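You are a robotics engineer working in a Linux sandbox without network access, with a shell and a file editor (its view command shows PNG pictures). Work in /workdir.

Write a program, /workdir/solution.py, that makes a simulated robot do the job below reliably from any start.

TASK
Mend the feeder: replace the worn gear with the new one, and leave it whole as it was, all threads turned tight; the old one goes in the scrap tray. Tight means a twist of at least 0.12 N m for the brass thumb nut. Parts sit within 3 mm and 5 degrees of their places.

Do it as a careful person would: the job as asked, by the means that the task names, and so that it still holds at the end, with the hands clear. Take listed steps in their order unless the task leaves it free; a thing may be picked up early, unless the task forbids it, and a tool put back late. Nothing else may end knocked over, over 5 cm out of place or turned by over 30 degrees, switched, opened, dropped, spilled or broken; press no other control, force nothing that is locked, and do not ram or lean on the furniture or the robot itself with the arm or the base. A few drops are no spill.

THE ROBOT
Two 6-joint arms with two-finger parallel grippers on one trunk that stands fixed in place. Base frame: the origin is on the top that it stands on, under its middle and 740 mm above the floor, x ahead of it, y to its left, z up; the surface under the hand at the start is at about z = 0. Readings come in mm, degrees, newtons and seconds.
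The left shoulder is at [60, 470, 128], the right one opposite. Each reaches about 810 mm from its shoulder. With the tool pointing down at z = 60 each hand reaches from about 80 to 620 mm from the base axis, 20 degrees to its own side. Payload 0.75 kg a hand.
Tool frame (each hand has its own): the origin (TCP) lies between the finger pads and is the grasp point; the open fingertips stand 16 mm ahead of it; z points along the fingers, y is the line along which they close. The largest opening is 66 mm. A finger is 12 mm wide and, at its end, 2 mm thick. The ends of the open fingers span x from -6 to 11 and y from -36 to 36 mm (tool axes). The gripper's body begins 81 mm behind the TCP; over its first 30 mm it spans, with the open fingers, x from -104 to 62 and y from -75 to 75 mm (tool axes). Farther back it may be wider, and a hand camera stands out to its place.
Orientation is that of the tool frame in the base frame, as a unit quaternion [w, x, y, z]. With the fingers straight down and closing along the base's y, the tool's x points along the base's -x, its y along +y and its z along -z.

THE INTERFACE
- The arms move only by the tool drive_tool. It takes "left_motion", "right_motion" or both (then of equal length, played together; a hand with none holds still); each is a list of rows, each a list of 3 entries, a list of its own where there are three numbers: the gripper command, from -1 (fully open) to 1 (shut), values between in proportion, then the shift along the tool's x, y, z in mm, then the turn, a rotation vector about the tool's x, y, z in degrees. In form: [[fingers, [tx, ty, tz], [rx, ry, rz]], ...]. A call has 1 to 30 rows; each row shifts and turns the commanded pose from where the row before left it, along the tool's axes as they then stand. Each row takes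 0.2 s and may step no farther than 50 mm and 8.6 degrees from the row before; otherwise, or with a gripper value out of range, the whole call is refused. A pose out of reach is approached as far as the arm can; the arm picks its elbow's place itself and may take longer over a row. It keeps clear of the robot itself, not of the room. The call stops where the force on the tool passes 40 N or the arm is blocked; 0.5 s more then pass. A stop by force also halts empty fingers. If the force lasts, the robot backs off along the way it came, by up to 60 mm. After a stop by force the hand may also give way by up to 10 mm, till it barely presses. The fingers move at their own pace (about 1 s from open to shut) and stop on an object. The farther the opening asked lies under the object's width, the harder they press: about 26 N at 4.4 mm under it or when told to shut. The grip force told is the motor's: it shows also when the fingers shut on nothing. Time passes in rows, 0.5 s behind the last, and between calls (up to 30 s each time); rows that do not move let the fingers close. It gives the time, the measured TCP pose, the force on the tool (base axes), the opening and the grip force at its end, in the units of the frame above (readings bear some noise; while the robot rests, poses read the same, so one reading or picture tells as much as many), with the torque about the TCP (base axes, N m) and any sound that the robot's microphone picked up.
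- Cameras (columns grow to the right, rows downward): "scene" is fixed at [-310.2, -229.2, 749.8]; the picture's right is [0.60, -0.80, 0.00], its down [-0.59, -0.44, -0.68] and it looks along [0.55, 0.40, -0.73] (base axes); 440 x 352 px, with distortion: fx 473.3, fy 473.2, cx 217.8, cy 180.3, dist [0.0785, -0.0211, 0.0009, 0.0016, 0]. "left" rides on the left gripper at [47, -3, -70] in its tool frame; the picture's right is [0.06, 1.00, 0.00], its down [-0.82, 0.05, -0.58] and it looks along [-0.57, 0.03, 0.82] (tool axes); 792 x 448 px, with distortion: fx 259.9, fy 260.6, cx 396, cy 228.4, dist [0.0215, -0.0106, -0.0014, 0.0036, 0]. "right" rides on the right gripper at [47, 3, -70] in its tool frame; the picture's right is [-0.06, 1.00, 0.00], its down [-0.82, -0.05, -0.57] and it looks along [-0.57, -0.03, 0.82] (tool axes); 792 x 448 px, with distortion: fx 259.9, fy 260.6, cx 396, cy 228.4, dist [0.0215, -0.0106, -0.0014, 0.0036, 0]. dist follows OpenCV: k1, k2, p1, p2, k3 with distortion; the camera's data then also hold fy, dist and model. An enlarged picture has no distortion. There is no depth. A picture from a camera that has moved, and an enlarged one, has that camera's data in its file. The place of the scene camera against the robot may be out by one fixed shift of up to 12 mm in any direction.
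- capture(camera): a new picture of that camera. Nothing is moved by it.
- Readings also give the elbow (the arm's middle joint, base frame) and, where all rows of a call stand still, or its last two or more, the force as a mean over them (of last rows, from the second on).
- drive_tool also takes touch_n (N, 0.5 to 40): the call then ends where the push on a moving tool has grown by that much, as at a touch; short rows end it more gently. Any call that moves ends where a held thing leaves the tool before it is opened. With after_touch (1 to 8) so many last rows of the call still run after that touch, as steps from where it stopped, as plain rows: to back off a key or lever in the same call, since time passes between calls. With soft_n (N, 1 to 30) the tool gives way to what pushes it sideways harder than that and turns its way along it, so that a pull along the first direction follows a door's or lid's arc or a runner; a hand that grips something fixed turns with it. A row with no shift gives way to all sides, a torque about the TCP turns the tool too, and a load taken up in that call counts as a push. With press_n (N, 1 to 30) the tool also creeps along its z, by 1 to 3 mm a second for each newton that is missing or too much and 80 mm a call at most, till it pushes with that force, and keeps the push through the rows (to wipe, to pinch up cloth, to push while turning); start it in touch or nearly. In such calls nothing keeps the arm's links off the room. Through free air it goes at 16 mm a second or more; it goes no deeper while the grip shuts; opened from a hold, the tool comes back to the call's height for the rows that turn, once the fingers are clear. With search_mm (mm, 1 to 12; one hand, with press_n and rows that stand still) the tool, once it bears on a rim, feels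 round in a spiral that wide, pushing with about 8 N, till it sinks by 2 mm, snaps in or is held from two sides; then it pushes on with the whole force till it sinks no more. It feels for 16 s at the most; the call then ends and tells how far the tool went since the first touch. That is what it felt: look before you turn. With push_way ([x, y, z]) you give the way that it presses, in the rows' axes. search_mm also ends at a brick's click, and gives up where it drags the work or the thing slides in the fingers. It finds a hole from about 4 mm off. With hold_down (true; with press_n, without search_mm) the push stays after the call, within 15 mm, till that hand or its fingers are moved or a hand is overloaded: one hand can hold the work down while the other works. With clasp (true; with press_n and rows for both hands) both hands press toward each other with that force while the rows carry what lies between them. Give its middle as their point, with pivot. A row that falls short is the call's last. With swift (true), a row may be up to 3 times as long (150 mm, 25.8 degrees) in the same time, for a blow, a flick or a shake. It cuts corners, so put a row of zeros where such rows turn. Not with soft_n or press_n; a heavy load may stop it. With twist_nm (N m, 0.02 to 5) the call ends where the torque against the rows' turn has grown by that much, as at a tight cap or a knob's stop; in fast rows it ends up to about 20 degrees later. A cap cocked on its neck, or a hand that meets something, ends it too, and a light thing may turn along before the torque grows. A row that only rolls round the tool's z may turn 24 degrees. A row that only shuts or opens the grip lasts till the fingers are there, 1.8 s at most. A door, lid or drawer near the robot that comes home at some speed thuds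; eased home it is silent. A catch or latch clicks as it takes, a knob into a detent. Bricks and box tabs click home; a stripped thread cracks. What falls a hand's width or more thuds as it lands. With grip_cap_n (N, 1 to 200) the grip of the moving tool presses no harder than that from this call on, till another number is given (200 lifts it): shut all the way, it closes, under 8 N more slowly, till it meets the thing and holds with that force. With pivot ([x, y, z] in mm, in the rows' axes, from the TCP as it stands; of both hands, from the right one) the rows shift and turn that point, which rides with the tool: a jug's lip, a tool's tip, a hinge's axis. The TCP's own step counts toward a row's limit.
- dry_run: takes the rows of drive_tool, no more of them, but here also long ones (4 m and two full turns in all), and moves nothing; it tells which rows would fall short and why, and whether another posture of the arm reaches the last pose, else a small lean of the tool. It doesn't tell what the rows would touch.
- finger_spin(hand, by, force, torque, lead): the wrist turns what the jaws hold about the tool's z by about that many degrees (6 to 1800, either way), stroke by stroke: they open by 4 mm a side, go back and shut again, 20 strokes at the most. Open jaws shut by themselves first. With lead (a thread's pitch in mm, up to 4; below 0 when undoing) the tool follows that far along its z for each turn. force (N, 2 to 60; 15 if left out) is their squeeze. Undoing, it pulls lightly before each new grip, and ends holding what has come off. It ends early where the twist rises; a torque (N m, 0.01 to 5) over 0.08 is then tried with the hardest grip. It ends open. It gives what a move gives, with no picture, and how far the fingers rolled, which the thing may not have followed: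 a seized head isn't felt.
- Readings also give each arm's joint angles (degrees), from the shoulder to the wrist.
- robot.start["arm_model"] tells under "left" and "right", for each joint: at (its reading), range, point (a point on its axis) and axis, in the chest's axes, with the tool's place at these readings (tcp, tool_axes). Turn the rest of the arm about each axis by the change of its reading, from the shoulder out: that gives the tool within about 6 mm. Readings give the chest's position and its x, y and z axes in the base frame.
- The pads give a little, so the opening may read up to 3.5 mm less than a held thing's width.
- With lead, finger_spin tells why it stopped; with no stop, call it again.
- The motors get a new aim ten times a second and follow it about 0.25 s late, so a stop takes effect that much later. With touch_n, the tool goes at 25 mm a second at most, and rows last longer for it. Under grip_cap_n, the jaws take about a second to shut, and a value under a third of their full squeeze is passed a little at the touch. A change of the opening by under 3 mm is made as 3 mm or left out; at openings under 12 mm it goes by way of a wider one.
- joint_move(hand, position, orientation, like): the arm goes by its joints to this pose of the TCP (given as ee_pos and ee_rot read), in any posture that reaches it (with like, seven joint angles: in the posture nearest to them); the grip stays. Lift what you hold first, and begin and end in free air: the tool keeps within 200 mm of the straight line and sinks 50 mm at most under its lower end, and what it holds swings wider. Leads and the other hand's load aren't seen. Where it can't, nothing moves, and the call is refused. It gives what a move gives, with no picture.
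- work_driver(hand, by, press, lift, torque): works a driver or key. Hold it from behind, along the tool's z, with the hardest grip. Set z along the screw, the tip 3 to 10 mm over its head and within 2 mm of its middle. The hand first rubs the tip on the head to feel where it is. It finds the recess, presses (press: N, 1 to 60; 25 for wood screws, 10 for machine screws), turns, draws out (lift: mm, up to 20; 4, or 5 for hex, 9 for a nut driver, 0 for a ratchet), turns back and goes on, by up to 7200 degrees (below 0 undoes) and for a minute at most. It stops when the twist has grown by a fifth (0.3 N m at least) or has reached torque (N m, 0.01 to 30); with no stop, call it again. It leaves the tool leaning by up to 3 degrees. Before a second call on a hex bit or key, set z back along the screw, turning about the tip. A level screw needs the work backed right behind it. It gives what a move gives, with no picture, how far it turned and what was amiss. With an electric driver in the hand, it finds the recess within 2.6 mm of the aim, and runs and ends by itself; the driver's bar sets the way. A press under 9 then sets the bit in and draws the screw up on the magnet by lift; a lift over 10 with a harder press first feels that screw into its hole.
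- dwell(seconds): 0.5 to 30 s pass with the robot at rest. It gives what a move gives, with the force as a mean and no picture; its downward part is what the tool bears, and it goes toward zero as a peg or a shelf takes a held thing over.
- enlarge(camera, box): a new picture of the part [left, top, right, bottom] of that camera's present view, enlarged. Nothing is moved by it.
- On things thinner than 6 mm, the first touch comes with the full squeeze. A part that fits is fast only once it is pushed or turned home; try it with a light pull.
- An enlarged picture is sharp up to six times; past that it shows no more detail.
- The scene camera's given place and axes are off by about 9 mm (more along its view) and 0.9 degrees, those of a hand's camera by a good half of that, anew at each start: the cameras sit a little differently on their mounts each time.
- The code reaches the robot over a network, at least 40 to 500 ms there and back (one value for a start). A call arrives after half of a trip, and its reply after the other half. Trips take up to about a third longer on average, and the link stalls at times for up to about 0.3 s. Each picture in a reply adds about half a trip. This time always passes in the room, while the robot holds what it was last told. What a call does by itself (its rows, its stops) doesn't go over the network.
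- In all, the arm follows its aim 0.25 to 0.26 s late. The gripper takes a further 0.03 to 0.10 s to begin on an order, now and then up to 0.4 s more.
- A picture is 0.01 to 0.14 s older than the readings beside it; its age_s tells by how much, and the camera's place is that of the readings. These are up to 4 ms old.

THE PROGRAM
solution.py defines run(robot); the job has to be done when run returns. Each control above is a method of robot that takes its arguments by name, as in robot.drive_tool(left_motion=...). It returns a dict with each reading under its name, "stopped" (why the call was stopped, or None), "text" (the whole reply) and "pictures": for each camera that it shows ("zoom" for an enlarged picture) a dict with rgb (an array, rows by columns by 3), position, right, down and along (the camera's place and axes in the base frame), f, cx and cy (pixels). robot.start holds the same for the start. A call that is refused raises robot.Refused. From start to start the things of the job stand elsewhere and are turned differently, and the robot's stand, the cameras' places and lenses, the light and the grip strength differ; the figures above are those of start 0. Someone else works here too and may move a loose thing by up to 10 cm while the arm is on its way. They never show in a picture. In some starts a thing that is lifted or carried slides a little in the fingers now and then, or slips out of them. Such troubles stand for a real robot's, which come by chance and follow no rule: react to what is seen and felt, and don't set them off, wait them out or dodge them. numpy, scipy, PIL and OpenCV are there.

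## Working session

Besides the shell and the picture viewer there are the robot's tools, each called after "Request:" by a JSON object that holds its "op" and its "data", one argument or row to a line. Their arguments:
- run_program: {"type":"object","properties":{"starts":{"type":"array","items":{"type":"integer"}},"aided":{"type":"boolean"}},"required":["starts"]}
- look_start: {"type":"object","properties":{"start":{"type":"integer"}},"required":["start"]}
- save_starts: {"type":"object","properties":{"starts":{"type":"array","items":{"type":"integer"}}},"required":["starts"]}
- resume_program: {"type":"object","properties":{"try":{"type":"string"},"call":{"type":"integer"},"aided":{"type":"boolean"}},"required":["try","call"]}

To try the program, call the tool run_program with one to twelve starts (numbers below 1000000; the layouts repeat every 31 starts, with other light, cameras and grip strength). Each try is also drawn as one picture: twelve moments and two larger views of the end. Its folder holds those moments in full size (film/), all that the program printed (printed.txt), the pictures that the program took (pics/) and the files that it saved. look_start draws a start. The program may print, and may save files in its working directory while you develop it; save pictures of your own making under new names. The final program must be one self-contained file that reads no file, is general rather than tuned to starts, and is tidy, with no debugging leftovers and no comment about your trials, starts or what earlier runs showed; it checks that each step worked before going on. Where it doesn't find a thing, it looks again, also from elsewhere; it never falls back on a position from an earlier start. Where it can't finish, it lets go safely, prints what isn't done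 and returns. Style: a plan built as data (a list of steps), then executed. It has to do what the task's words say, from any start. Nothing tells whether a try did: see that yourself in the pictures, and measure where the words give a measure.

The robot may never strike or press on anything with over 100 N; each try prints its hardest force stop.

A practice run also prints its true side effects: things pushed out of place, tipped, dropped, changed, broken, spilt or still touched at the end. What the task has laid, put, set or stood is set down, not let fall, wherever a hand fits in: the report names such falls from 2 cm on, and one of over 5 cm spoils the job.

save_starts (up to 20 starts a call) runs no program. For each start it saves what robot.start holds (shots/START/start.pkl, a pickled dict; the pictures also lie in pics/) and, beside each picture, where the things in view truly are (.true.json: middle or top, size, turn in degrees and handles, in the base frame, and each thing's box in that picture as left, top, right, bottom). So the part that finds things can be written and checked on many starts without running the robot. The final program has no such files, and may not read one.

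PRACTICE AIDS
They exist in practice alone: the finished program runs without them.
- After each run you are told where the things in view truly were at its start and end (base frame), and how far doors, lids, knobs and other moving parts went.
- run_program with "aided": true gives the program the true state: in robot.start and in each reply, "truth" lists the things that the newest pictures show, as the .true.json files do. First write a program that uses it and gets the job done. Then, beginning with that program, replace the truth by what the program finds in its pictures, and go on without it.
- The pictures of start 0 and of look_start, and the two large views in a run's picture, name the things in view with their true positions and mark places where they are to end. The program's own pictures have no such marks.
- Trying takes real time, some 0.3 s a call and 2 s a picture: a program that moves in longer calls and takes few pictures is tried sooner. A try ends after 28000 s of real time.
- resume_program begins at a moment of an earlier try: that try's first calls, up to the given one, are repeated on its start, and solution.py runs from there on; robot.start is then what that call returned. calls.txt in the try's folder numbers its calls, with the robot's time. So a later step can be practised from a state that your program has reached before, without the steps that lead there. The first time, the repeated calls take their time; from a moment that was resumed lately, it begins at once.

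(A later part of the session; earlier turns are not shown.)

Request:
{"op": "run_program", "data": {
  "starts": [63,67,71,72,73,74,75,76,77,78,79,80]
}}

```text
start 63: the program ran to its end; ended at 60 s after 35 calls; force stops 0; side effects: none; picture: runs/042_start63/film.png
truly, at the start (base frame, mm): filament feeder middle [132.0, -17.0, 46.0], turned -110.0 degrees; new gear middle [99.0, 177.0, 16.0], turned -93.0 degrees; idler lever middle [118.0, -28.0, 68.0], turned -110.0 degrees; feeder cover middle [132.0, -17.0, 89.0], turned -110.0 degrees; brass thumb nut middle [144.0, 16.0, 93.0], turned -110.0 degrees; brass thumb nut middle [119.0, -50.0, 93.0], turned -110.0 degrees; worn gear middle [132.0, -17.0, 65.0], turned -110.0 degrees; scrap tray top [40.0, -172.0, 4.0], turned -102.0 degrees; feeder leaflet middle [322.0, 67.0, 133.0], turned -89.0 degrees; spares board middle [81.0, 224.0, 8.0], turned -64.0 degrees; scrap tray middle [40.0, -172.0, 11.0], turned -102.0 degrees
truly, at the end (base frame, mm): filament feeder middle [132.0, -17.0, 46.0], turned -110.0 degrees; new gear middle [99.0, 177.0, 16.0], turned -93.0 degrees; idler lever middle [118.0, -28.0, 68.0], turned -110.0 degrees; feeder cover middle [132.0, -17.0, 89.0], turned -110.0 degrees; brass thumb nut middle [144.0, 16.0, 93.0], turned -110.0 degrees; brass thumb nut middle [119.0, -50.0, 93.0], turned -110.0 degrees; worn gear middle [132.0, -17.0, 65.0], turned -110.0 degrees; scrap tray top [40.0, -172.0, 4.0], turned -102.0 degrees; feeder leaflet middle [322.0, 67.0, 133.0], turned -89.0 degrees; scrap tray middle [40.0, -172.0, 11.0], turned -102.0 degrees; spares board middle [81.0, 224.0, 8.0], turned -64.0 degrees
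59 <genexpr>
    if any(self.confirm(thing, pose) for search in searches for pose in search()):
                                                                        ~~~~~~^^
  File "solution.py", line 1385, in <lambda>
    searches = [lambda: self.sightings(thing, thing.rests[:1])]
                        ~~~~~~~~~~~~~~^^^^^^^^^^^^^^^^^^^^^^^^
  File "solution.py", line 1313, in sightings
    for x, y, z in shot.spots(thing)[:3 if thing.colour else 20]:
                   ~~~~~~~~~~^^^^^^^
  File "solution.py", line 922, in spots
    tints = tone(small)[..., 1:] - self.table_tint()
                                   ^^^^^^^^^^^^^^^
AttributeError: 'Shot' object has no attribute 'table_tint'

start 67: the program ran to its end; ended at 61 s after 35 calls; force stops 0; side effects: none; picture: runs/042_start67/film.png
truly, at the start (base frame, mm): filament feeder middle [158.0, 22.0, 46.0], turned -63.0 degrees; new gear middle [71.0, 311.0, 16.0], turned 65.0 degrees; idler lever middle [157.0, 4.0, 68.0], turned -63.0 degrees; feeder cover middle [158.0, 22.0, 89.0], turned -63.0 degrees; brass thumb nut middle [142.0, 53.0, 93.0], turned -63.0 degrees; brass thumb nut middle [174.0, -9.0, 93.0], turned -63.0 degrees; worn gear middle [158.0, 22.0, 65.0], turned -63.0 degrees; scrap tray top [129.0, -185.0, 4.0], turned -77.0 degrees; feeder leaflet middle [375.0, 157.0, 133.0], turned -100.0 degrees; scrap tray middle [129.0, -185.0, 11.0], turned -77.0 degrees; spares board middle [119.0, 231.0, 8.0], turned -103.0 degrees
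truly, at the end (base frame, mm): filament feeder middle [158.0, 22.0, 46.0], turned -63.0 degrees; new gear middle [71.0, 311.0, 16.0], turned 65.0 degrees; idler lever middle [157.0, 4.0, 68.0], turned -63.0 degrees; feeder cover middle [158.0, 22.0, 89.0], turned -63.0 degrees; brass thumb nut middle [142.0, 53.0, 93.0], turned -63.0 degrees; brass thumb nut middle [174.0, -9.0, 93.0], turned -63.0 degrees; worn gear middle [158.0, 22.0, 65.0], turned -63.0 degrees; scrap tray top [129.0, -185.0, 4.0], turned -77.0 degrees; scrap tray middle [129.0, -185.0, 11.0], turned -77.0 degrees; spares board middle [119.0, 231.0, 8.0], turned -103.0 degrees; feeder leaflet middle [375.0, 157.0, 133.0], turned -100.0 degrees
61 <genexpr>
    if any(self.confirm(thing, pose) for search in searches for pose in search()):
                                                                        ~~~~~~^^
  File "solution.py", line 1385, in <lambda>
    searches = [lambda: self.sightings(thing, thing.rests[:1])]
                        ~~~~~~~~~~~~~~^^^^^^^^^^^^^^^^^^^^^^^^
  File "solution.py", line 1313, in sightings
    for x, y, z in shot.spots(thing)[:3 if thing.colour else 20]:
                   ~~~~~~~~~~^^^^^^^
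  File "solution.py", line 922, in spots
    tints = tone(small)[..., 1:] - self.table_tint()
                                   ^^^^^^^^^^^^^^^
AttributeError: 'Shot' object has no attribute 'table_tint'

start 71: the program ran to its end; ended at 53 s after 35 calls; force stops 0; side effects: none; picture: runs/042_start71/film.png
truly, at the start (base frame, mm): filament feeder middle [140.0, 45.0, 46.0], turned 52.0 degrees; new gear middle [50.0, -155.0, 16.0], turned 154.0 degrees; idler lever middle [156.0, 51.0, 68.0], turned 52.0 degrees; feeder cover middle [140.0, 45.0, 89.0], turned 52.0 degrees; brass thumb nut middle [118.0, 18.0, 93.0], turned 52.0 degrees; brass thumb nut middle [161.0, 72.0, 93.0], turned 52.0 degrees; worn gear middle [140.0, 45.0, 65.0], turned 52.0 degrees; scrap tray top [73.0, 203.0, 4.0], turned 93.0 degrees; scrap tray middle [73.0, 203.0, 11.0], turned 93.0 degrees
truly, at the end (base frame, mm): filament feeder middle [140.0, 45.0, 46.0], turned 52.0 degrees; new gear middle [50.0, -155.0, 16.0], turned 154.0 degrees; idler lever middle [156.0, 51.0, 68.0], turned 52.0 degrees; feeder cover middle [140.0, 45.0, 89.0], turned 52.0 degrees; brass thumb nut middle [118.0, 18.0, 93.0], turned 52.0 degrees; brass thumb nut middle [161.0, 72.0, 93.0], turned 52.0 degrees; worn gear middle [140.0, 45.0, 65.0], turned 52.0 degrees; scrap tray top [73.0, 203.0, 4.0], turned 93.0 degrees; spares board middle [118.0, -166.0, 8.0], turned 106.0 degrees; scrap tray middle [73.0, 203.0, 11.0], turned 93.0 degrees; feeder leaflet middle [-171.0, -51.0, 133.0], turned 88.0 degrees
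53 <genexpr>
    if any(self.confirm(thing, pose) for search in searches for pose in search()):
                                                                        ~~~~~~^^
  File "solution.py", line 1385, in <lambda>
    searches = [lambda: self.sightings(thing, thing.rests[:1])]
                        ~~~~~~~~~~~~~~^^^^^^^^^^^^^^^^^^^^^^^^
  File "solution.py", line 1313, in sightings
    for x, y, z in shot.spots(thing)[:3 if thing.colour else 20]:
                   ~~~~~~~~~~^^^^^^^
  File "solution.py", line 922, in spots
    tints = tone(small)[..., 1:] - self.table_tint()
                                   ^^^^^^^^^^^^^^^
AttributeError: 'Shot' object has no attribute 'table_tint'

start 72: the program ran to its end; ended at 55 s after 35 calls; force stops 0; side effects: none; picture: runs/042_start72/film.png
truly, at the start (base frame, mm): filament feeder middle [217.0, 39.0, 46.0], turned -107.0 degrees; new gear middle [153.0, 242.0, 16.0], turned 98.0 degrees; idler lever middle [204.0, 27.0, 68.0], turned -107.0 degrees; feeder cover middle [217.0, 39.0, 89.0], turned -107.0 degrees; brass thumb nut middle [227.0, 72.0, 93.0], turned -107.0 degrees; brass thumb nut middle [206.0, 5.0, 93.0], turned -107.0 degrees; worn gear middle [217.0, 39.0, 65.0], turned -107.0 degrees; scrap tray top [123.0, -131.0, 4.0], turned -83.0 degrees; feeder leaflet middle [422.0, 171.0, 133.0], turned -82.0 degrees; scrap tray middle [123.0, -131.0, 11.0], turned -83.0 degrees; spares board middle [92.0, 232.0, 8.0], turned -78.0 degrees
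truly, at the end (base frame, mm): filament feeder middle [217.0, 39.0, 46.0], turned -107.0 degrees; new gear middle [153.0, 242.0, 16.0], turned 98.0 degrees; idler lever middle [204.0, 27.0, 68.0], turned -107.0 degrees; feeder cover middle [217.0, 39.0, 89.0], turned -107.0 degrees; brass thumb nut middle [227.0, 72.0, 93.0], turned -107.0 degrees; brass thumb nut middle [206.0, 5.0, 93.0], turned -107.0 degrees; worn gear middle [217.0, 39.0, 65.0], turned -107.0 degrees; scrap tray top [123.0, -131.0, 4.0], turned -83.0 degrees; scrap tray middle [123.0, -131.0, 11.0], turned -83.0 degrees; spares board middle [92.0, 232.0, 8.0], turned -78.0 degrees; feeder leaflet middle [422.0, 171.0, 133.0], turned -82.0 degrees
54 <genexpr>
    if any(self.confirm(thing, pose) for search in searches for pose in search()):
                                                                        ~~~~~~^^
  File "solution.py", line 1385, in <lambda>
    searches = [lambda: self.sightings(thing, thing.rests[:1])]
                        ~~~~~~~~~~~~~~^^^^^^^^^^^^^^^^^^^^^^^^
  File "solution.py", line 1313, in sightings
    for x, y, z in shot.spots(thing)[:3 if thing.colour else 20]:
                   ~~~~~~~~~~^^^^^^^
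  File "solution.py", line 922, in spots
    tints = tone(small)[..., 1:] - self.table_tint()
                                   ^^^^^^^^^^^^^^^
AttributeError: 'Shot' object has no attribute 'table_tint'

start 73: the program ran to its end; ended at 55 s after 35 calls; force stops 0; side effects: none; picture: runs/042_start73/film.png
truly, at the start (base frame, mm): filament feeder middle [161.0, 48.0, 46.0], turned -22.0 degrees; new gear middle [172.0, 332.0, 16.0], turned 104.0 degrees; idler lever middle [172.0, 34.0, 68.0], turned -22.0 degrees; feeder cover middle [161.0, 48.0, 89.0], turned -22.0 degrees; brass thumb nut middle [129.0, 61.0, 93.0], turned -22.0 degrees; brass thumb nut middle [194.0, 34.0, 93.0], turned -22.0 degrees; worn gear middle [161.0, 48.0, 65.0], turned -22.0 degrees; scrap tray top [133.0, -155.0, 4.0], turned -94.0 degrees; feeder leaflet middle [409.0, 133.0, 133.0], turned -74.0 degrees; scrap tray middle [133.0, -155.0, 11.0], turned -94.0 degrees; spares board middle [135.0, 265.0, 8.0], turned -72.0 degrees
truly, at the end (base frame, mm): filament feeder middle [161.0, 48.0, 46.0], turned -22.0 degrees; new gear middle [172.0, 332.0, 16.0], turned 104.0 degrees; idler lever middle [172.0, 34.0, 68.0], turned -22.0 degrees; feeder cover middle [161.0, 48.0, 89.0], turned -22.0 degrees; brass thumb nut middle [129.0, 61.0, 93.0], turned -22.0 degrees; brass thumb nut middle [194.0, 34.0, 93.0], turned -22.0 degrees; worn gear middle [161.0, 48.0, 65.0], turned -22.0 degrees; scrap tray top [133.0, -155.0, 4.0], turned -94.0 degrees; scrap tray middle [133.0, -155.0, 11.0], turned -94.0 degrees; spares board middle [135.0, 265.0, 8.0], turned -72.0 degrees; feeder leaflet middle [409.0, 133.0, 133.0], turned -74.0 degrees
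55 <genexpr>
    if any(self.confirm(thing, pose) for search in searches for pose in search()):
                                                                        ~~~~~~^^
  File "solution.py", line 1385, in <lambda>
    searches = [lambda: self.sightings(thing, thing.rests[:1])]
                        ~~~~~~~~~~~~~~^^^^^^^^^^^^^^^^^^^^^^^^
  File "solution.py", line 1313, in sightings
    for x, y, z in shot.spots(thing)[:3 if thing.colour else 20]:
                   ~~~~~~~~~~^^^^^^^
  File "solution.py", line 922, in spots
    tints = tone(small)[..., 1:] - self.table_tint()
                                   ^^^^^^^^^^^^^^^
AttributeError: 'Shot' object has no attribute 'table_tint'

start 74: the program ran to its end; ended at 63 s after 35 calls; force stops 0; side effects: none; picture: runs/042_start74/film.png
truly, at the start (base frame, mm): filament feeder middle [209.0, 31.0, 46.0], turned -63.0 degrees; new gear middle [138.0, 230.0, 16.0], turned 102.0 degrees; idler lever middle [208.0, 14.0, 68.0], turned -63.0 degrees; feeder cover middle [209.0, 31.0, 89.0], turned -63.0 degrees; brass thumb nut middle [193.0, 62.0, 93.0], turned -63.0 degrees; brass thumb nut middle [225.0, 0.0, 93.0], turned -63.0 degrees; worn gear middle [209.0, 31.0, 65.0], turned -63.0 degrees; scrap tray top [167.0, -121.0, 4.0], turned -71.0 degrees; feeder leaflet middle [396.0, 133.0, 133.0], turned -89.0 degrees; spares board middle [154.0, 252.0, 8.0], turned -126.0 degrees; scrap tray middle [167.0, -121.0, 11.0], turned -71.0 degrees
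truly, at the end (base frame, mm): filament feeder middle [209.0, 31.0, 46.0], turned -63.0 degrees; new gear middle [138.0, 230.0, 16.0], turned 102.0 degrees; idler lever middle [208.0, 14.0, 68.0], turned -63.0 degrees; feeder cover middle [209.0, 31.0, 89.0], turned -63.0 degrees; brass thumb nut middle [193.0, 62.0, 93.0], turned -63.0 degrees; brass thumb nut middle [225.0, 0.0, 93.0], turned -63.0 degrees; worn gear middle [209.0, 31.0, 65.0], turned -63.0 degrees; scrap tray top [167.0, -121.0, 4.0], turned -71.0 degrees; scrap tray middle [167.0, -121.0, 11.0], turned -71.0 degrees; spares board middle [154.0, 252.0, 8.0], turned -126.0 degrees; feeder leaflet middle [396.0, 133.0, 133.0], turned -89.0 degrees
62 <genexpr>
    if any(self.confirm(thing, pose) for search in searches for pose in search()):
                                                                        ~~~~~~^^
  File "solution.py", line 1385, in <lambda>
    searches = [lambda: self.sightings(thing, thing.rests[:1])]
                        ~~~~~~~~~~~~~~^^^^^^^^^^^^^^^^^^^^^^^^
  File "solution.py", line 1313, in sightings
    for x, y, z in shot.spots(thing)[:3 if thing.colour else 20]:
                   ~~~~~~~~~~^^^^^^^
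  File "solution.py", line 922, in spots
    tints = tone(small)[..., 1:] - self.table_tint()
                                   ^^^^^^^^^^^^^^^
AttributeError: 'Shot' object has no attribute 'table_tint'

start 75: the program ran to its end; ended at 59 s after 35 calls; force stops 0; side effects: none; picture: runs/042_start75/film.png
truly, at the start (base frame, mm): filament feeder middle [130.0, -53.0, 46.0], turned -13.0 degrees; new gear middle [195.0, 209.0, 16.0], turned 23.0 degrees; idler lever middle [143.0, -66.0, 68.0], turned -13.0 degrees; feeder cover middle [130.0, -53.0, 89.0], turned -13.0 degrees; brass thumb nut middle [96.0, -46.0, 93.0], turned -13.0 degrees; brass thumb nut middle [164.0, -61.0, 93.0], turned -13.0 degrees; worn gear middle [130.0, -53.0, 65.0], turned -13.0 degrees; scrap tray top [157.0, -241.0, 4.0], turned -105.0 degrees; scrap tray middle [157.0, -241.0, 11.0], turned -105.0 degrees; spares board middle [122.0, 227.0, 8.0], turned -61.0 degrees; feeder leaflet middle [393.0, -27.0, 133.0], turned -86.0 degrees
truly, at the end (base frame, mm): filament feeder middle [130.0, -53.0, 46.0], turned -13.0 degrees; new gear middle [195.0, 209.0, 16.0], turned 23.0 degrees; idler lever middle [143.0, -66.0, 68.0], turned -13.0 degrees; feeder cover middle [130.0, -53.0, 89.0], turned -13.0 degrees; brass thumb nut middle [96.0, -46.0, 93.0], turned -13.0 degrees; brass thumb nut middle [164.0, -61.0, 93.0], turned -13.0 degrees; worn gear middle [130.0, -53.0, 65.0], turned -13.0 degrees; scrap tray top [157.0, -241.0, 4.0], turned -105.0 degrees; feeder leaflet middle [393.0, -27.0, 133.0], turned -86.0 degrees; scrap tray middle [157.0, -241.0, 11.0], turned -105.0 degrees; spares board middle [122.0, 227.0, 8.0], turned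 -61.0 degrees
58 <genexpr>
    if any(self.confirm(thing, pose) for search in searches for pose in search()):
                                                                        ~~~~~~^^
  File "solution.py", line 1385, in <lambda>
    searches = [lambda: self.sightings(thing, thing.rests[:1])]
                        ~~~~~~~~~~~~~~^^^^^^^^^^^^^^^^^^^^^^^^
  File "solution.py", line 1313, in sightings
    for x, y, z in shot.spots(thing)[:3 if thing.colour else 20]:
                   ~~~~~~~~~~^^^^^^^
  File "solution.py", line 922, in spots
    tints = tone(small)[..., 1:] - self.table_tint()
                                   ^^^^^^^^^^^^^^^
AttributeError: 'Shot' object has no attribute 'table_tint'

start 76: the program ran to its end; ended at 54 s after 35 calls; force stops 0; side effects: none; picture: runs/042_start76/film.png
truly, at the start (base frame, mm): filament feeder middle [229.0, 40.0, 46.0], turned -75.0 degrees; new gear middle [92.0, 264.0, 16.0], turned -122.0 degrees; idler lever middle [224.0, 23.0, 68.0], turned -75.0 degrees; feeder cover middle [229.0, 40.0, 89.0], turned -75.0 degrees; brass thumb nut middle [220.0, 74.0, 93.0], turned -75.0 degrees; brass thumb nut middle [238.0, 6.0, 93.0], turned -75.0 degrees; worn gear middle [229.0, 40.0, 65.0], turned -75.0 degrees; scrap tray top [143.0, -154.0, 4.0], turned -51.0 degrees; feeder leaflet middle [412.0, 64.0, 133.0], turned -92.0 degrees; spares board middle [166.0, 222.0, 8.0], turned -69.0 degrees; scrap tray middle [143.0, -154.0, 11.0], turned -51.0 degrees
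truly, at the end (base frame, mm): filament feeder middle [229.0, 40.0, 46.0], turned -75.0 degrees; new gear middle [92.0, 264.0, 16.0], turned -122.0 degrees; idler lever middle [224.0, 23.0, 68.0], turned -75.0 degrees; feeder cover middle [229.0, 40.0, 89.0], turned -75.0 degrees; brass thumb nut middle [220.0, 74.0, 93.0], turned -75.0 degrees; brass thumb nut middle [238.0, 6.0, 93.0], turned -75.0 degrees; worn gear middle [229.0, 40.0, 65.0], turned -75.0 degrees; scrap tray top [143.0, -154.0, 4.0], turned -51.0 degrees; scrap tray middle [143.0, -154.0, 11.0], turned -51.0 degrees; spares board middle [166.0, 222.0, 8.0], turned -69.0 degrees; feeder leaflet middle [412.0, 64.0, 133.0], turned -92.0 degrees
54 <genexpr>
    if any(self.confirm(thing, pose) for search in searches for pose in search()):
                                                                        ~~~~~~^^
  File "solution.py", line 1385, in <lambda>
    searches = [lambda: self.sightings(thing, thing.rests[:1])]
                        ~~~~~~~~~~~~~~^^^^^^^^^^^^^^^^^^^^^^^^
  File "solution.py", line 1313, in sightings
    for x, y, z in shot.spots(thing)[:3 if thing.colour else 20]:
                   ~~~~~~~~~~^^^^^^^
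  File "solution.py", line 922, in spots
    tints = tone(small)[..., 1:] - self.table_tint()
                                   ^^^^^^^^^^^^^^^
AttributeError: 'Shot' object has no attribute 'table_tint'

start 77: the program ran to its end; ended at 55 s after 35 calls; force stops 0; side effects: none; picture: runs/042_start77/film.png
truly, at the start (base frame, mm): filament feeder middle [123.0, 21.0, 46.0], turned 65.0 degrees; new gear middle [98.0, -160.0, 16.0], turned -1.0 degrees; idler lever middle [137.0, 31.0, 68.0], turned 65.0 degrees; feeder cover middle [123.0, 21.0, 89.0], turned 65.0 degrees; brass thumb nut middle [108.0, -11.0, 93.0], turned 65.0 degrees; brass thumb nut middle [137.0, 53.0, 93.0], turned 65.0 degrees; worn gear middle [123.0, 21.0, 65.0], turned 65.0 degrees; scrap tray top [18.0, 196.0, 4.0], turned 100.0 degrees
truly, at the end (base frame, mm): filament feeder middle [123.0, 21.0, 46.0], turned 65.0 degrees; new gear middle [98.0, -160.0, 16.0], turned -1.0 degrees; idler lever middle [137.0, 31.0, 68.0], turned 65.0 degrees; feeder cover middle [123.0, 21.0, 89.0], turned 65.0 degrees; brass thumb nut middle [108.0, -11.0, 93.0], turned 65.0 degrees; brass thumb nut middle [137.0, 53.0, 93.0], turned 65.0 degrees; worn gear middle [123.0, 21.0, 65.0], turned 65.0 degrees; scrap tray top [18.0, 196.0, 4.0], turned 100.0 degrees; spares board middle [37.0, -184.0, 8.0], turned 65.0 degrees; scrap tray middle [18.0, 196.0, 11.0], turned 100.0 degrees
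54 <genexpr>
    if any(self.confirm(thing, pose) for search in searches for pose in search()):
                                                                        ~~~~~~^^
  File "solution.py", line 1385, in <lambda>
    searches = [lambda: self.sightings(thing, thing.rests[:1])]
                        ~~~~~~~~~~~~~~^^^^^^^^^^^^^^^^^^^^^^^^
  File "solution.py", line 1313, in sightings
    for x, y, z in shot.spots(thing)[:3 if thing.colour else 20]:
                   ~~~~~~~~~~^^^^^^^
  File "solution.py", line 922, in spots
    tints = tone(small)[..., 1:] - self.table_tint()
                                   ^^^^^^^^^^^^^^^
AttributeError: 'Shot' object has no attribute 'table_tint'

start 78: the program ran to its end; ended at 63 s after 35 calls; force stops 0; side effects: none; picture: runs/042_start78/film.png
truly, at the start (base frame, mm): filament feeder middle [141.0, -54.0, 46.0], turned -130.0 degrees; new gear middle [193.0, 275.0, 16.0], turned -64.0 degrees; idler lever middle [124.0, -59.0, 68.0], turned -130.0 degrees; feeder cover middle [141.0, -54.0, 89.0], turned -130.0 degrees; brass thumb nut middle [163.0, -27.0, 93.0], turned -130.0 degrees; brass thumb nut middle [118.0, -80.0, 93.0], turned -130.0 degrees; scrap tray top [136.0, -244.0, 4.0], turned -110.0 degrees; scrap tray middle [136.0, -244.0, 11.0], turned -110.0 degrees; spares board middle [151.0, 233.0, 8.0], turned -82.0 degrees; feeder leaflet middle [423.0, -38.0, 133.0], turned -110.0 degrees
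truly, at the end (base frame, mm): filament feeder middle [141.0, -54.0, 46.0], turned -130.0 degrees; new gear middle [193.0, 275.0, 16.0], turned -64.0 degrees; idler lever middle [124.0, -59.0, 68.0], turned -130.0 degrees; feeder cover middle [141.0, -54.0, 89.0], turned -130.0 degrees; brass thumb nut middle [163.0, -27.0, 93.0], turned -130.0 degrees; brass thumb nut middle [118.0, -80.0, 93.0], turned -130.0 degrees; scrap tray top [136.0, -244.0, 4.0], turned -110.0 degrees; scrap tray middle [136.0, -244.0, 11.0], turned -110.0 degrees; spares board middle [151.0, 233.0, 8.0], turned -82.0 degrees; feeder leaflet middle [423.0, -38.0, 133.0], turned -110.0 degrees
62 <genexpr>
    if any(self.confirm(thing, pose) for search in searches for pose in search()):
                                                                        ~~~~~~^^
  File "solution.py", line 1385, in <lambda>
    searches = [lambda: self.sightings(thing, thing.rests[:1])]
                        ~~~~~~~~~~~~~~^^^^^^^^^^^^^^^^^^^^^^^^
  File "solution.py", line 1313, in sightings
    for x, y, z in shot.spots(thing)[:3 if thing.colour else 20]:
                   ~~~~~~~~~~^^^^^^^
  File "solution.py", line 922, in spots
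    tints = tone(small)[..., 1:] - self.table_tint()
                                   ^^^^^^^^^^^^^^^
AttributeError: 'Shot' object has no attribute 'table_tint'

start 79: the program ran to its end; ended at 66 s after 35 calls; force stops 0; side effects: none; picture: runs/042_start79/film.png
truly, at the start (base frame, mm): filament feeder middle [209.0, -55.0, 46.0], turned 122.0 degrees; new gear middle [142.0, -254.0, 16.0], turned -51.0 degrees; idler lever middle [209.0, -38.0, 68.0], turned 122.0 degrees; feeder cover middle [209.0, -55.0, 89.0], turned 122.0 degrees; brass thumb nut middle [227.0, -85.0, 93.0], turned 122.0 degrees; brass thumb nut middle [190.0, -26.0, 93.0], turned 122.0 degrees; scrap tray top [132.0, 168.0, 4.0], turned 59.0 degrees; spares board middle [172.0, -288.0, 8.0], turned 99.0 degrees; scrap tray middle [132.0, 168.0, 11.0], turned 59.0 degrees
truly, at the end (base frame, mm): filament feeder middle [209.0, -55.0, 46.0], turned 122.0 degrees; new gear middle [142.0, -254.0, 16.0], turned -51.0 degrees; idler lever middle [209.0, -38.0, 68.0], turned 122.0 degrees; feeder cover middle [209.0, -55.0, 89.0], turned 122.0 degrees; brass thumb nut middle [227.0, -85.0, 93.0], turned 122.0 degrees; brass thumb nut middle [190.0, -26.0, 93.0], turned 122.0 degrees; scrap tray top [132.0, 168.0, 4.0], turned 59.0 degrees; spares board middle [172.0, -288.0, 8.0], turned 99.0 degrees; feeder leaflet middle [-167.0, -86.0, 133.0], turned 88.0 degrees; scrap tray middle [132.0, 168.0, 11.0], turned 59.0 degrees
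66 <genexpr>
    if any(self.confirm(thing, pose) for search in searches for pose in search()):
                                                                        ~~~~~~^^
  File "solution.py", line 1385, in <lambda>
    searches = [lambda: self.sightings(thing, thing.rests[:1])]
                        ~~~~~~~~~~~~~~^^^^^^^^^^^^^^^^^^^^^^^^
  File "solution.py", line 1313, in sightings
    for x, y, z in shot.spots(thing)[:3 if thing.colour else 20]:
                   ~~~~~~~~~~^^^^^^^
  File "solution.py", line 922, in spots
    tints = tone(small)[..., 1:] - self.table_tint()
                                   ^^^^^^^^^^^^^^^
AttributeError: 'Shot' object has no attribute 'table_tint'

start 80: the program ran to its end; ended at 56 s after 35 calls; force stops 0; side effects: none; picture: runs/042_start80/film.png
truly, at the start (base frame, mm): filament feeder middle [200.0, 104.0, 46.0], turned -147.0 degrees; idler lever middle [183.0, 103.0, 68.0], turned -147.0 degrees; feeder cover middle [200.0, 104.0, 89.0], turned -147.0 degrees; brass thumb nut middle [229.0, 123.0, 93.0], turned -147.0 degrees; brass thumb nut middle [171.0, 84.0, 93.0], turned -147.0 degrees; scrap tray top [184.0, -128.0, 4.0], turned -84.0 degrees; scrap tray middle [184.0, -128.0, 11.0], turned -84.0 degrees; feeder leaflet middle [423.0, 178.0, 133.0], turned -98.0 degrees; spares board middle [161.0, 301.0, 8.0], turned -60.0 degrees
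truly, at the end (base frame, mm): filament feeder middle [200.0, 104.0, 46.0], turned -147.0 degrees; new gear middle [121.0, 287.0, 16.0], turned -143.0 degrees; idler lever middle [183.0, 103.0, 68.0], turned -147.0 degrees; feeder cover middle [200.0, 104.0, 89.0], turned -147.0 degrees; brass thumb nut middle [229.0, 123.0, 93.0], turned -147.0 degrees; brass thumb nut middle [171.0, 84.0, 93.0], turned -147.0 degrees; scrap tray top [184.0, -128.0, 4.0], turned -84.0 degrees; scrap tray middle [184.0, -128.0, 11.0], turned -84.0 degrees; spares board middle [161.0, 301.0, 8.0], turned -60.0 degrees; feeder leaflet middle [423.0, 178.0, 133.0], turned -98.0 degrees
56 <genexpr>
    if any(self.confirm(thing, pose) for search in searches for pose in search()):
                                                                        ~~~~~~^^
  File "solution.py", line 1385, in <lambda>
    searches = [lambda: self.sightings(thing, thing.rests[:1])]
                        ~~~~~~~~~~~~~~^^^^^^^^^^^^^^^^^^^^^^^^
  File "solution.py", line 1313, in sightings
    for x, y, z in shot.spots(thing)[:3 if thing.colour else 20]:
                   ~~~~~~~~~~^^^^^^^
  File "solution.py", line 922, in spots
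    tints = tone(small)[..., 1:] - self.table_tint()
                                   ^^^^^^^^^^^^^^^
AttributeError: 'Shot' object has no attribute 'table_tint'
```

```bash
cd /workdir; grep -n "table_tint" -r src dev/*.py; wc -l src/*.py
```

```text
src/f_bench.py:247:            arm.table_tint = commonest_tint([shot for shot in self.shots if shot.arm is arm])
src/d_arm.py:47:        self.asked, self.held, self.table_tint = WIDEST, None, np.zeros(2)
src/e_see.py:148:            tints = tone(small)[..., 1:] - self.table_tint()
src/e_see.py:187:        tinted = np.linalg.norm(tone(view.colours(pixels))[..., 1:] - shot.arm.table_tint, axis=-1) > 0.2
dev/an18.py:23:        sh.arm.table_tint=sh.table_tint();ch.note(sh,[(sh.fingers,inv(sh.cam))])
dev/room.py:3:tint={h:np.median([FS(e).table_tint() for e in L[:8] if e['tag']=='overview' and e['h']==h],0) for h in('left','right')}
dev/room.py:6:    e=L[int(i)];sh=FS(e);sh.arm.table_tint=tint[e['h']];c=Chart();c.bare[:]=True
dev/sight.py:4:    def __init__(s,e):s.camera=e['cam'];s.side=e['h'];s.table_tint=np.zeros(2)
dev/t10.py:5:    e=L[i];sh=FS(e);sh.arm.table_tint=S[3]['job']['arms'][e['h']=='right']['table_tint'];v=sh.view
dev/t10.py:9:    px=v.project(apply(inv(sh.eye),ch.points));t=tone(v.colours(px));d=np.linalg.norm(t[...,1:]-sh.arm.table_tint,axis=-1)
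dev/t10.py:11:    print(i,sh.arm.table_tint,np.median(t[v.inside(px)],0))
dev/t12.py:9:        sh=FS(L[i]);sh.arm.table_tint=S['arms'][L[i]['h']=='right']['table_tint'];b.chart.note(sh,b.scenery(sh))
dev/t12.py:16:            e=L[int(w[-1][1:])];sh=FS(e);sh.arm.table_tint=S['arms'][e['h']=='right']['table_tint'];ch=Chart();ch.bare[:]=True
dev/t13.py:10:        t=commonest_tint([FS(L[i]) for i in idx[3*k:3*k+3]]);out.append((t,S['arms'][k]['table_tint']))
   84 src/a_geom.py
  137 src/b_shape.py
   82 src/b_things.py
  197 src/c_view.py
  274 src/d_arm.py
  259 src/e_see.py
  398 src/f_bench.py
  521 src/g_job.py
 1952 total
```

```bash
cd /workdir; cat src/a_geom.py src/b_shape.py src/b_things.py
```

```text
from functools import lru_cache

import cv2
import numpy as np
from scipy.ndimage import minimum_filter1d
from scipy.spatial.transform import Rotation
DEBUG = print


# ---------------------------------------------------------------- geometry (mm, degrees)

def frame(pos=(0, 0, 0), rot=None):
    T = np.eye(4)
    T[:3, 3] = pos
    if rot is not None:
        T[:3, :3] = rot
    return T


def shift(x=0.0, y=0.0, z=0.0):
    return frame((x, y, z))


def turn(x=0.0, y=0.0, z=0.0):
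    return frame(rot=Rotation.from_rotvec([x, y, z], degrees=True).as_matrix())


def inv(T):
    return frame(-T[:3, :3].T @ T[:3, 3], T[:3, :3].T)


def apply(T, points):
    return np.asarray(points, float) @ T[:3, :3].T + T[:3, 3]


def rotvec(T):
    return Rotation.from_matrix(T[:3, :3]).as_rotvec(degrees=True)


def twist(T):
    """A small pose as six numbers: shift, then turn."""
    return np.r_[T[:3, 3], rotvec(T)]


def untwist(v):
    return shift(*v[:3]) @ turn(*v[3:])


def heading(T):
    return np.degrees(np.arctan2(T[1, 0], T[0, 0]))


def level(T, z):
    return shift(T[0, 3], T[1, 3], z) @ turn(z=heading(T))


def lean(T):
    """Angle between a pose's z axis and the z axis of the frame that it is given in."""
    return np.degrees(np.arccos(np.clip(T[2, 2], -1, 1)))


def wrap(angle, period=360.0):
    return (angle + period / 2) % period - period / 2


def unit(v):
    return v / (np.linalg.norm(v, axis=-1, keepdims=True) + 1e-12)


def norm(v):
    return float(np.linalg.norm(v))


def apart(a, b):
    """Distance between two poses as seen from above."""
    return norm(a[:2, 3] - b[:2, 3])


DOWN = turn(y=180)


def plumb(tool):
    """The nearest pose of a tool that points straight down."""
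    return level(tool @ DOWN, tool[2, 3]) @ DOWN


# ---------------------------------------------------------------- shapes of the things

# Each material with the colours in which it may show; "rest" is whatever lies behind.
COLOURS = {
    "rest": [(130, 137, 143), (215, 175, 125)],
    "black": [(50, 50, 55)],
    "finger": [(28, 26, 25)],
    "teal": [(35, 115, 110)],
    "orange": [(200, 95, 50)],
    "red": [(175, 45, 42)],
    "wood": [(215, 175, 125)],
    "grey": [(85, 85, 88), (175, 175, 180)],
    "worn": [(60, 55, 52), (140, 132, 125)],
    "steel": [(70, 70, 70), (200, 200, 200)],
    "white": [(215, 212, 205)],
    "brass": [(150, 110, 30), (255, 250, 215)],
    "hole": [(35, 24, 10)],
}
MATERIALS = list(COLOURS)


def circle(radius, x=0.0, y=0.0, n=32):
    a = (np.arange(n) + 0.5) * 2 * np.pi / n
    return np.c_[x + radius * np.cos(a), y + radius * np.sin(a)]


def oblong(x0, x1, y0, y1, corner=0.0, n=3):
    """Outline of a rectangle whose corners are rounded in n straight pieces."""
    if corner <= 0:
        return np.array([[x1, y1], [x0, y1], [x0, y0], [x1, y0]], float)
    centres = oblong(x0 + corner, x1 - corner, y0 + corner, y1 - corner)
    return np.array([c + corner * np.array([np.cos(a), np.sin(a)]) for k, c in enumerate(centres)
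                     for a in (k + np.arange(n + 1) / n) * np.pi / 2])


class Solid:
    """A convex solid between two anticlockwise outlines, grown by a rounding radius."""

    def __init__(self, material, low, high, rounding=0.0, weight=1.0, crease=False, foot=True):
        self.material = MATERIALS.index(material)
        self.low, self.high, self.rounding = low, high, rounding
        self.weight, self.crease, self.foot = weight, crease, foot
        following = np.roll(low, -1, 0), np.roll(high, -1, 0)
        self.sides = unit(np.cross(following[0] - high, following[1] - low))
        self.up = unit(np.cross(high, following[1]).sum(0))
        self.normals = np.vstack([self.sides, self.up, -self.up])
        self.offsets = (self.normals @ np.vstack([low, high]).T).max(1) + 0.8 * rounding

    def edges(self):
        """Each edge as its two ends, its two faces' normals, and whether it shows as a crease."""
        for i, side in enumerate(self.sides):
            k = (i + 1) % len(self.sides)
            yield self.high[i], self.high[k], side, self.up, self.crease
            yield self.low[i], self.high[i], side, self.sides[i - 1], False
            if self.foot:
                yield self.low[i], self.low[k], side, -self.up, self.crease


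def prism(material, outline, z0, z1, pose=np.eye(4), **options):
    low, high = (apply(pose, np.c_[outline, np.full(len(outline), z)]) for z in (z0, z1))
    return Solid(material, low, high, **options)


def block(material, x0, x1, y0, y1, z0, z1, r=0.0, **options):
    return prism(material, oblong(x0 + r, x1 - r, y0 + r, y1 - r), z0 + r, z1 - r, rounding=r, **options)


def cone(material, r0, r1, z0, z1, x=0.0, y=0.0, n=16, **options):
    low, high = (np.c_[circle(r, x, y, n), np.full(n, z)] for r, z in ((r0, z0), (r1, z1)))
    return Solid(material, low, high, **options)


class Shape:
    """A rigid thing: solids, the rims of its bores as (x, y, z, radius, up or down), and points along all edges."""

    def __init__(self, solids, bores=(), spacing=1.0):
        self.solids = solids
        rows = []
        for index, solid in enumerate(solids):
            for a, b, n0, n1, crease in solid.edges() if solid.weight else ():
                count = max(1, round(norm(b - a) / spacing))
                rows += [np.r_[a + (b - a) * (k + 0.5) / count, unit(b - a), n0, n1,
                               solid.rounding, solid.weight, solid.material, index, crease]
                         for k in range(count)]
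        for x, y, z, radius, way in bores:
            rows += [np.r_[x + radius * c, y + radius * s, z, -s, c, 0, -c, -s, 0, 0, 0, way,
                           0, 1, solids[0].material, -1, 2] for c, s in circle(1, n=24)]
        rows = np.array(rows)
        for index, solid in enumerate(solids):
            buried = (rows[:, :3] @ solid.normals.T < solid.offsets + 0.01).all(1)
            rows = rows[~(buried & (rows[:, 14] == solid.material) & (rows[:, 15] != index) & (rows[:, 16] != 2))]
        self.points, self.tangents, self.n0, self.n1 = np.split(rows[:, :12], 4, axis=1)
        self.rounding, self.weight = rows[:, 12], rows[:, 13]
        self.material, self.index, self.kind = rows[:, 14:].astype(int).T
        self.corners = np.vstack([np.vstack([s.low, s.high]) for s in solids])
        self.size = np.ptp(self.corners, axis=0).max()
        self.middle = (self.corners.min(0) + self.corners.max(0)) / 2
        self.bound = np.linalg.norm(self.corners - self.middle, axis=1).max() + 2

    def distance(self, points):
        """How far at least all the points stay outside the shape."""
        return min((points @ solid.normals.T - solid.offsets).max(1).min() for solid in self.solids)

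    def hit(self, eye, rays):
        """Depth and material at which rays from the eye first meet the shape (inf and 0 for a miss)."""
        depth, material = np.full(len(rays), np.inf), np.zeros(len(rays), int)
        if np.linalg.norm(np.cross(unit(rays), self.middle - eye), axis=1).min(initial=np.inf) > self.bound:
            return depth, material
        for solid in self.solids:
            slope = rays @ solid.normals.T
            slope[np.abs(slope) < 1e-9] = 1e-9
            t = (solid.offsets - solid.normals @ eye) / slope
            enter, leave = np.where(slope < 0, t, 0).max(1), np.where(slope > 0, t, np.inf).min(1)
            nearer = (enter < leave) & (enter < depth)
            depth[nearer], material[nearer] = enter[nearer], solid.material
        return depth, material


def rim(x0, x1, y0, y1, z, spacing=15):
    """Points round a level rectangle."""
    corners = oblong(x0, x1, y0, y1)
    points = np.vstack([np.linspace(a, b, int(norm(b - a) / spacing) + 2) for a, b in zip(corners, np.roll(corners, 1, 0))])
    return np.c_[points, np.full(len(points), z)]


def lying(shape, orientation):
    """The pose in which a shape, so turned, lies with its middle over the origin."""
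    pose = frame(rot=orientation[:3, :3]) @ shift(*-shape.middle)
    return shift(z=-apply(pose, shape.corners)[:, 2].min()) @ pose


def joined(shapes):
    """One shape from (shape, pose) pairs."""
    return Shape([Solid(MATERIALS[s.material], apply(T, s.low), apply(T, s.high), s.rounding, s.weight, s.crease, s.foot)
                  for shape, T in shapes for s in shape.solids], spacing=2)


# The feeder's frame: origin on the table under the shaft, x along the cover towards the lever.
# A part's frame: origin at the foot of its bore (the cover: between its bores), axes as when fitted.

def feeder_shape():
    solids = [block("black", -55.3, 55.3, -45.25, 45.25, 0, 10.4, 1.5, foot=False),
              prism("teal", oblong(-43, 43, -29, 29, 6), 52, 58),
              block("teal", -29, 29, -15, 15, 14, 52, weight=0),
              block("teal", -47, 47, -15, 15, 10, 14, weight=0),
              block("teal", 28, 34, -25, -17, 58, 66.5, weight=0)]
    for x, y, top in ((0, 0, 72.1), (20, 19, 77.3)):
        solids += [prism("teal", circle(2.5, x, y, 8), 58, top - 1, weight=0),
                   prism("steel", circle(1.8, x, y, 16), top - 0.2, top)]
    for side in (1, -1):
        outward = shift(8, 0, 63.4) @ turn(x=-90 * side)
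        solids += [block("teal", 3.2, 12.4, *sorted([12.5 * side, 29 * side]), 58, 67.8, 0.7),
                   prism("brass", circle(4, n=6), 29, 33, outward, weight=0),
                   prism("white", circle(1.8, n=16), 33, 43.1, outward),
                   prism("teal", circle(6, 35 * side), 58, 80.2, crease=True),
                   prism("steel", circle(3, 35 * side, n=16), 80, 90.5),
                   cone("steel", 3, 2.05, 90.5, 92.4, 35 * side, crease=True)]
    return Shape(solids)


@lru_cache
def finger_shape(opening):
    """The ends of both fingers in the tool's frame."""
    root = np.array([[17.25, 22.1, -30], [-12.35, 22.1, -30], [-18.45, 4.5, -30], [17.25, 4.5, -30]])
    tip = np.array([[8.05, 1.8, 16.1], [-1.85, 1.8, 16.1], [-1.85, 0, 16.1], [8.05, 0, 16.1]])
    root, tip = root + [0, opening / 2, 0], tip + [0, opening / 2, 0]
    return Shape([Solid("finger", root, tip, foot=False),
                  Solid("finger", (root * [1, -1, 1])[::-1], (tip * [1, -1, 1])[::-1], foot=False)], spacing=0.6)


@lru_cache
def finger_points(opening):
    """Points all over both fingers in the tool's frame."""
    heights = [-81, -30, 16.1]
    bounds = [[-25, -18.5, -1.9], [25, 17.3, 8.1], [4.5, 4.5, 0], [42, 22.1, 1.8]]
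    points = np.vstack([rim(*(np.interp(z, heights, bound) for bound in bounds), z, 6) for z in np.arange(16.1, -81, -5)])
    points = points + [0, opening / 2, 0]
    return np.vstack([points, points * [1, -1, 1]])


BODY = np.vstack([rim(-35, 35, -75, 75, -81), rim(-104, 62, -25, 25, -81), rim(35, 62, -21, 21, -60),
                  rim(-35, 35, -35, 35, -200)])
HAND = np.vstack([BODY, rim(-19, 17, -38, 38, -30)])


def nut_shape(wheel):
    return Shape(wheel + [prism("brass", circle(7.4), 0, 5, crease=True)],
                 [(0, 0, 14, 3.3, 1), (0, 0, 0, 3.95, -1)], spacing=0.5)


def gear_shape(material):
    return Shape([cone(material, 8.0, 7.65, 0, 14, n=32, crease=True)],
                 [(0, 0, 14, 2.7, 1), (0, 0, 0, 2.7, -1)], spacing=0.5)


FEEDER = feeder_shape()
TRAY = Shape([prism("red", oblong(-55, 55, -45, 45, 8), 0, 22)], spacing=2)
TRAY_WALLS = Shape([block("red", *sides, 0, 22) for sides in
                    ((-55, -49, -43, 43), (49, 55, -43, 43), (-53, 53, -45, -39), (-53, 53, 39, 45))], spacing=10)
NUT = nut_shape([prism("brass", circle(12.1), 5, 14, crease=True)])
FLUTED_NUT = nut_shape([prism("brass", circle(12.45, n=6), 5, 14, turn(z=15 * k), crease=True) for k in range(4)])
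COVER = Shape([prism("grey", oblong(-43, 43, -15, 15, 6.2, 2), 0, 6), block("grey", -13, 13, -7, 7, 4, 18, 1.5)],
              [(x, 0, z, 3.56, way) for x in (35, -35) for z, way in ((6, 1), (0, -1))])
LEVER = Shape([prism("orange", oblong(-6, 6, -63, 7, 4), 0, 20), prism("orange", oblong(-16, 0, -26, -12, 3), 15, 20),
               prism("steel", circle(2.35, -3.6, -19, 16), 20, 20.3),
               prism("steel", circle(5.5, -3.6, -19, 16), 3, 8, weight=0)],
              [(0, 0, 20, 2.9, 1), (0, 0, 0, 2.9, -1)])

# Some parts have much the same outline either way up. Each mark gives the height about which the part flips, the end
# that bears it (1 top, -1 foot, 0 neither), and how much more the brightness ripples along its lines than along even ones.
ARC = circle(7.8, n=240)[np.arange(-37, 37)]
TEETH = (7, 0, 1, [np.c_[ARC, np.full(len(ARC), z)] for z in (3.5, 4.25, 5)],
         [np.c_[ARC, np.full(len(ARC), z)] for z in (9, 9.75, 10.5)])
BOSS = (9.5, -1, 5, [np.linspace((x, 5.4 * side, 0), (x, 8.8 * side, 0), 25) for x in (-1, 0, 1) for side in (1, -1)],
        [np.linspace((-1.7, y * side, 0), (1.7, y * side, 0), 25) for y in (5.3, 5.8, 9) for side in (1, -1)])
KNOB = (3, 1, 2.5, [np.linspace((x, -11, 17), (x, 11, 17), 60) for x in (-8, -4, 0, 4, 8)],
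        [np.linspace((x, -11, 6), (x, 11, 6), 60) for x in (-25, -23, 23, 25)])
```

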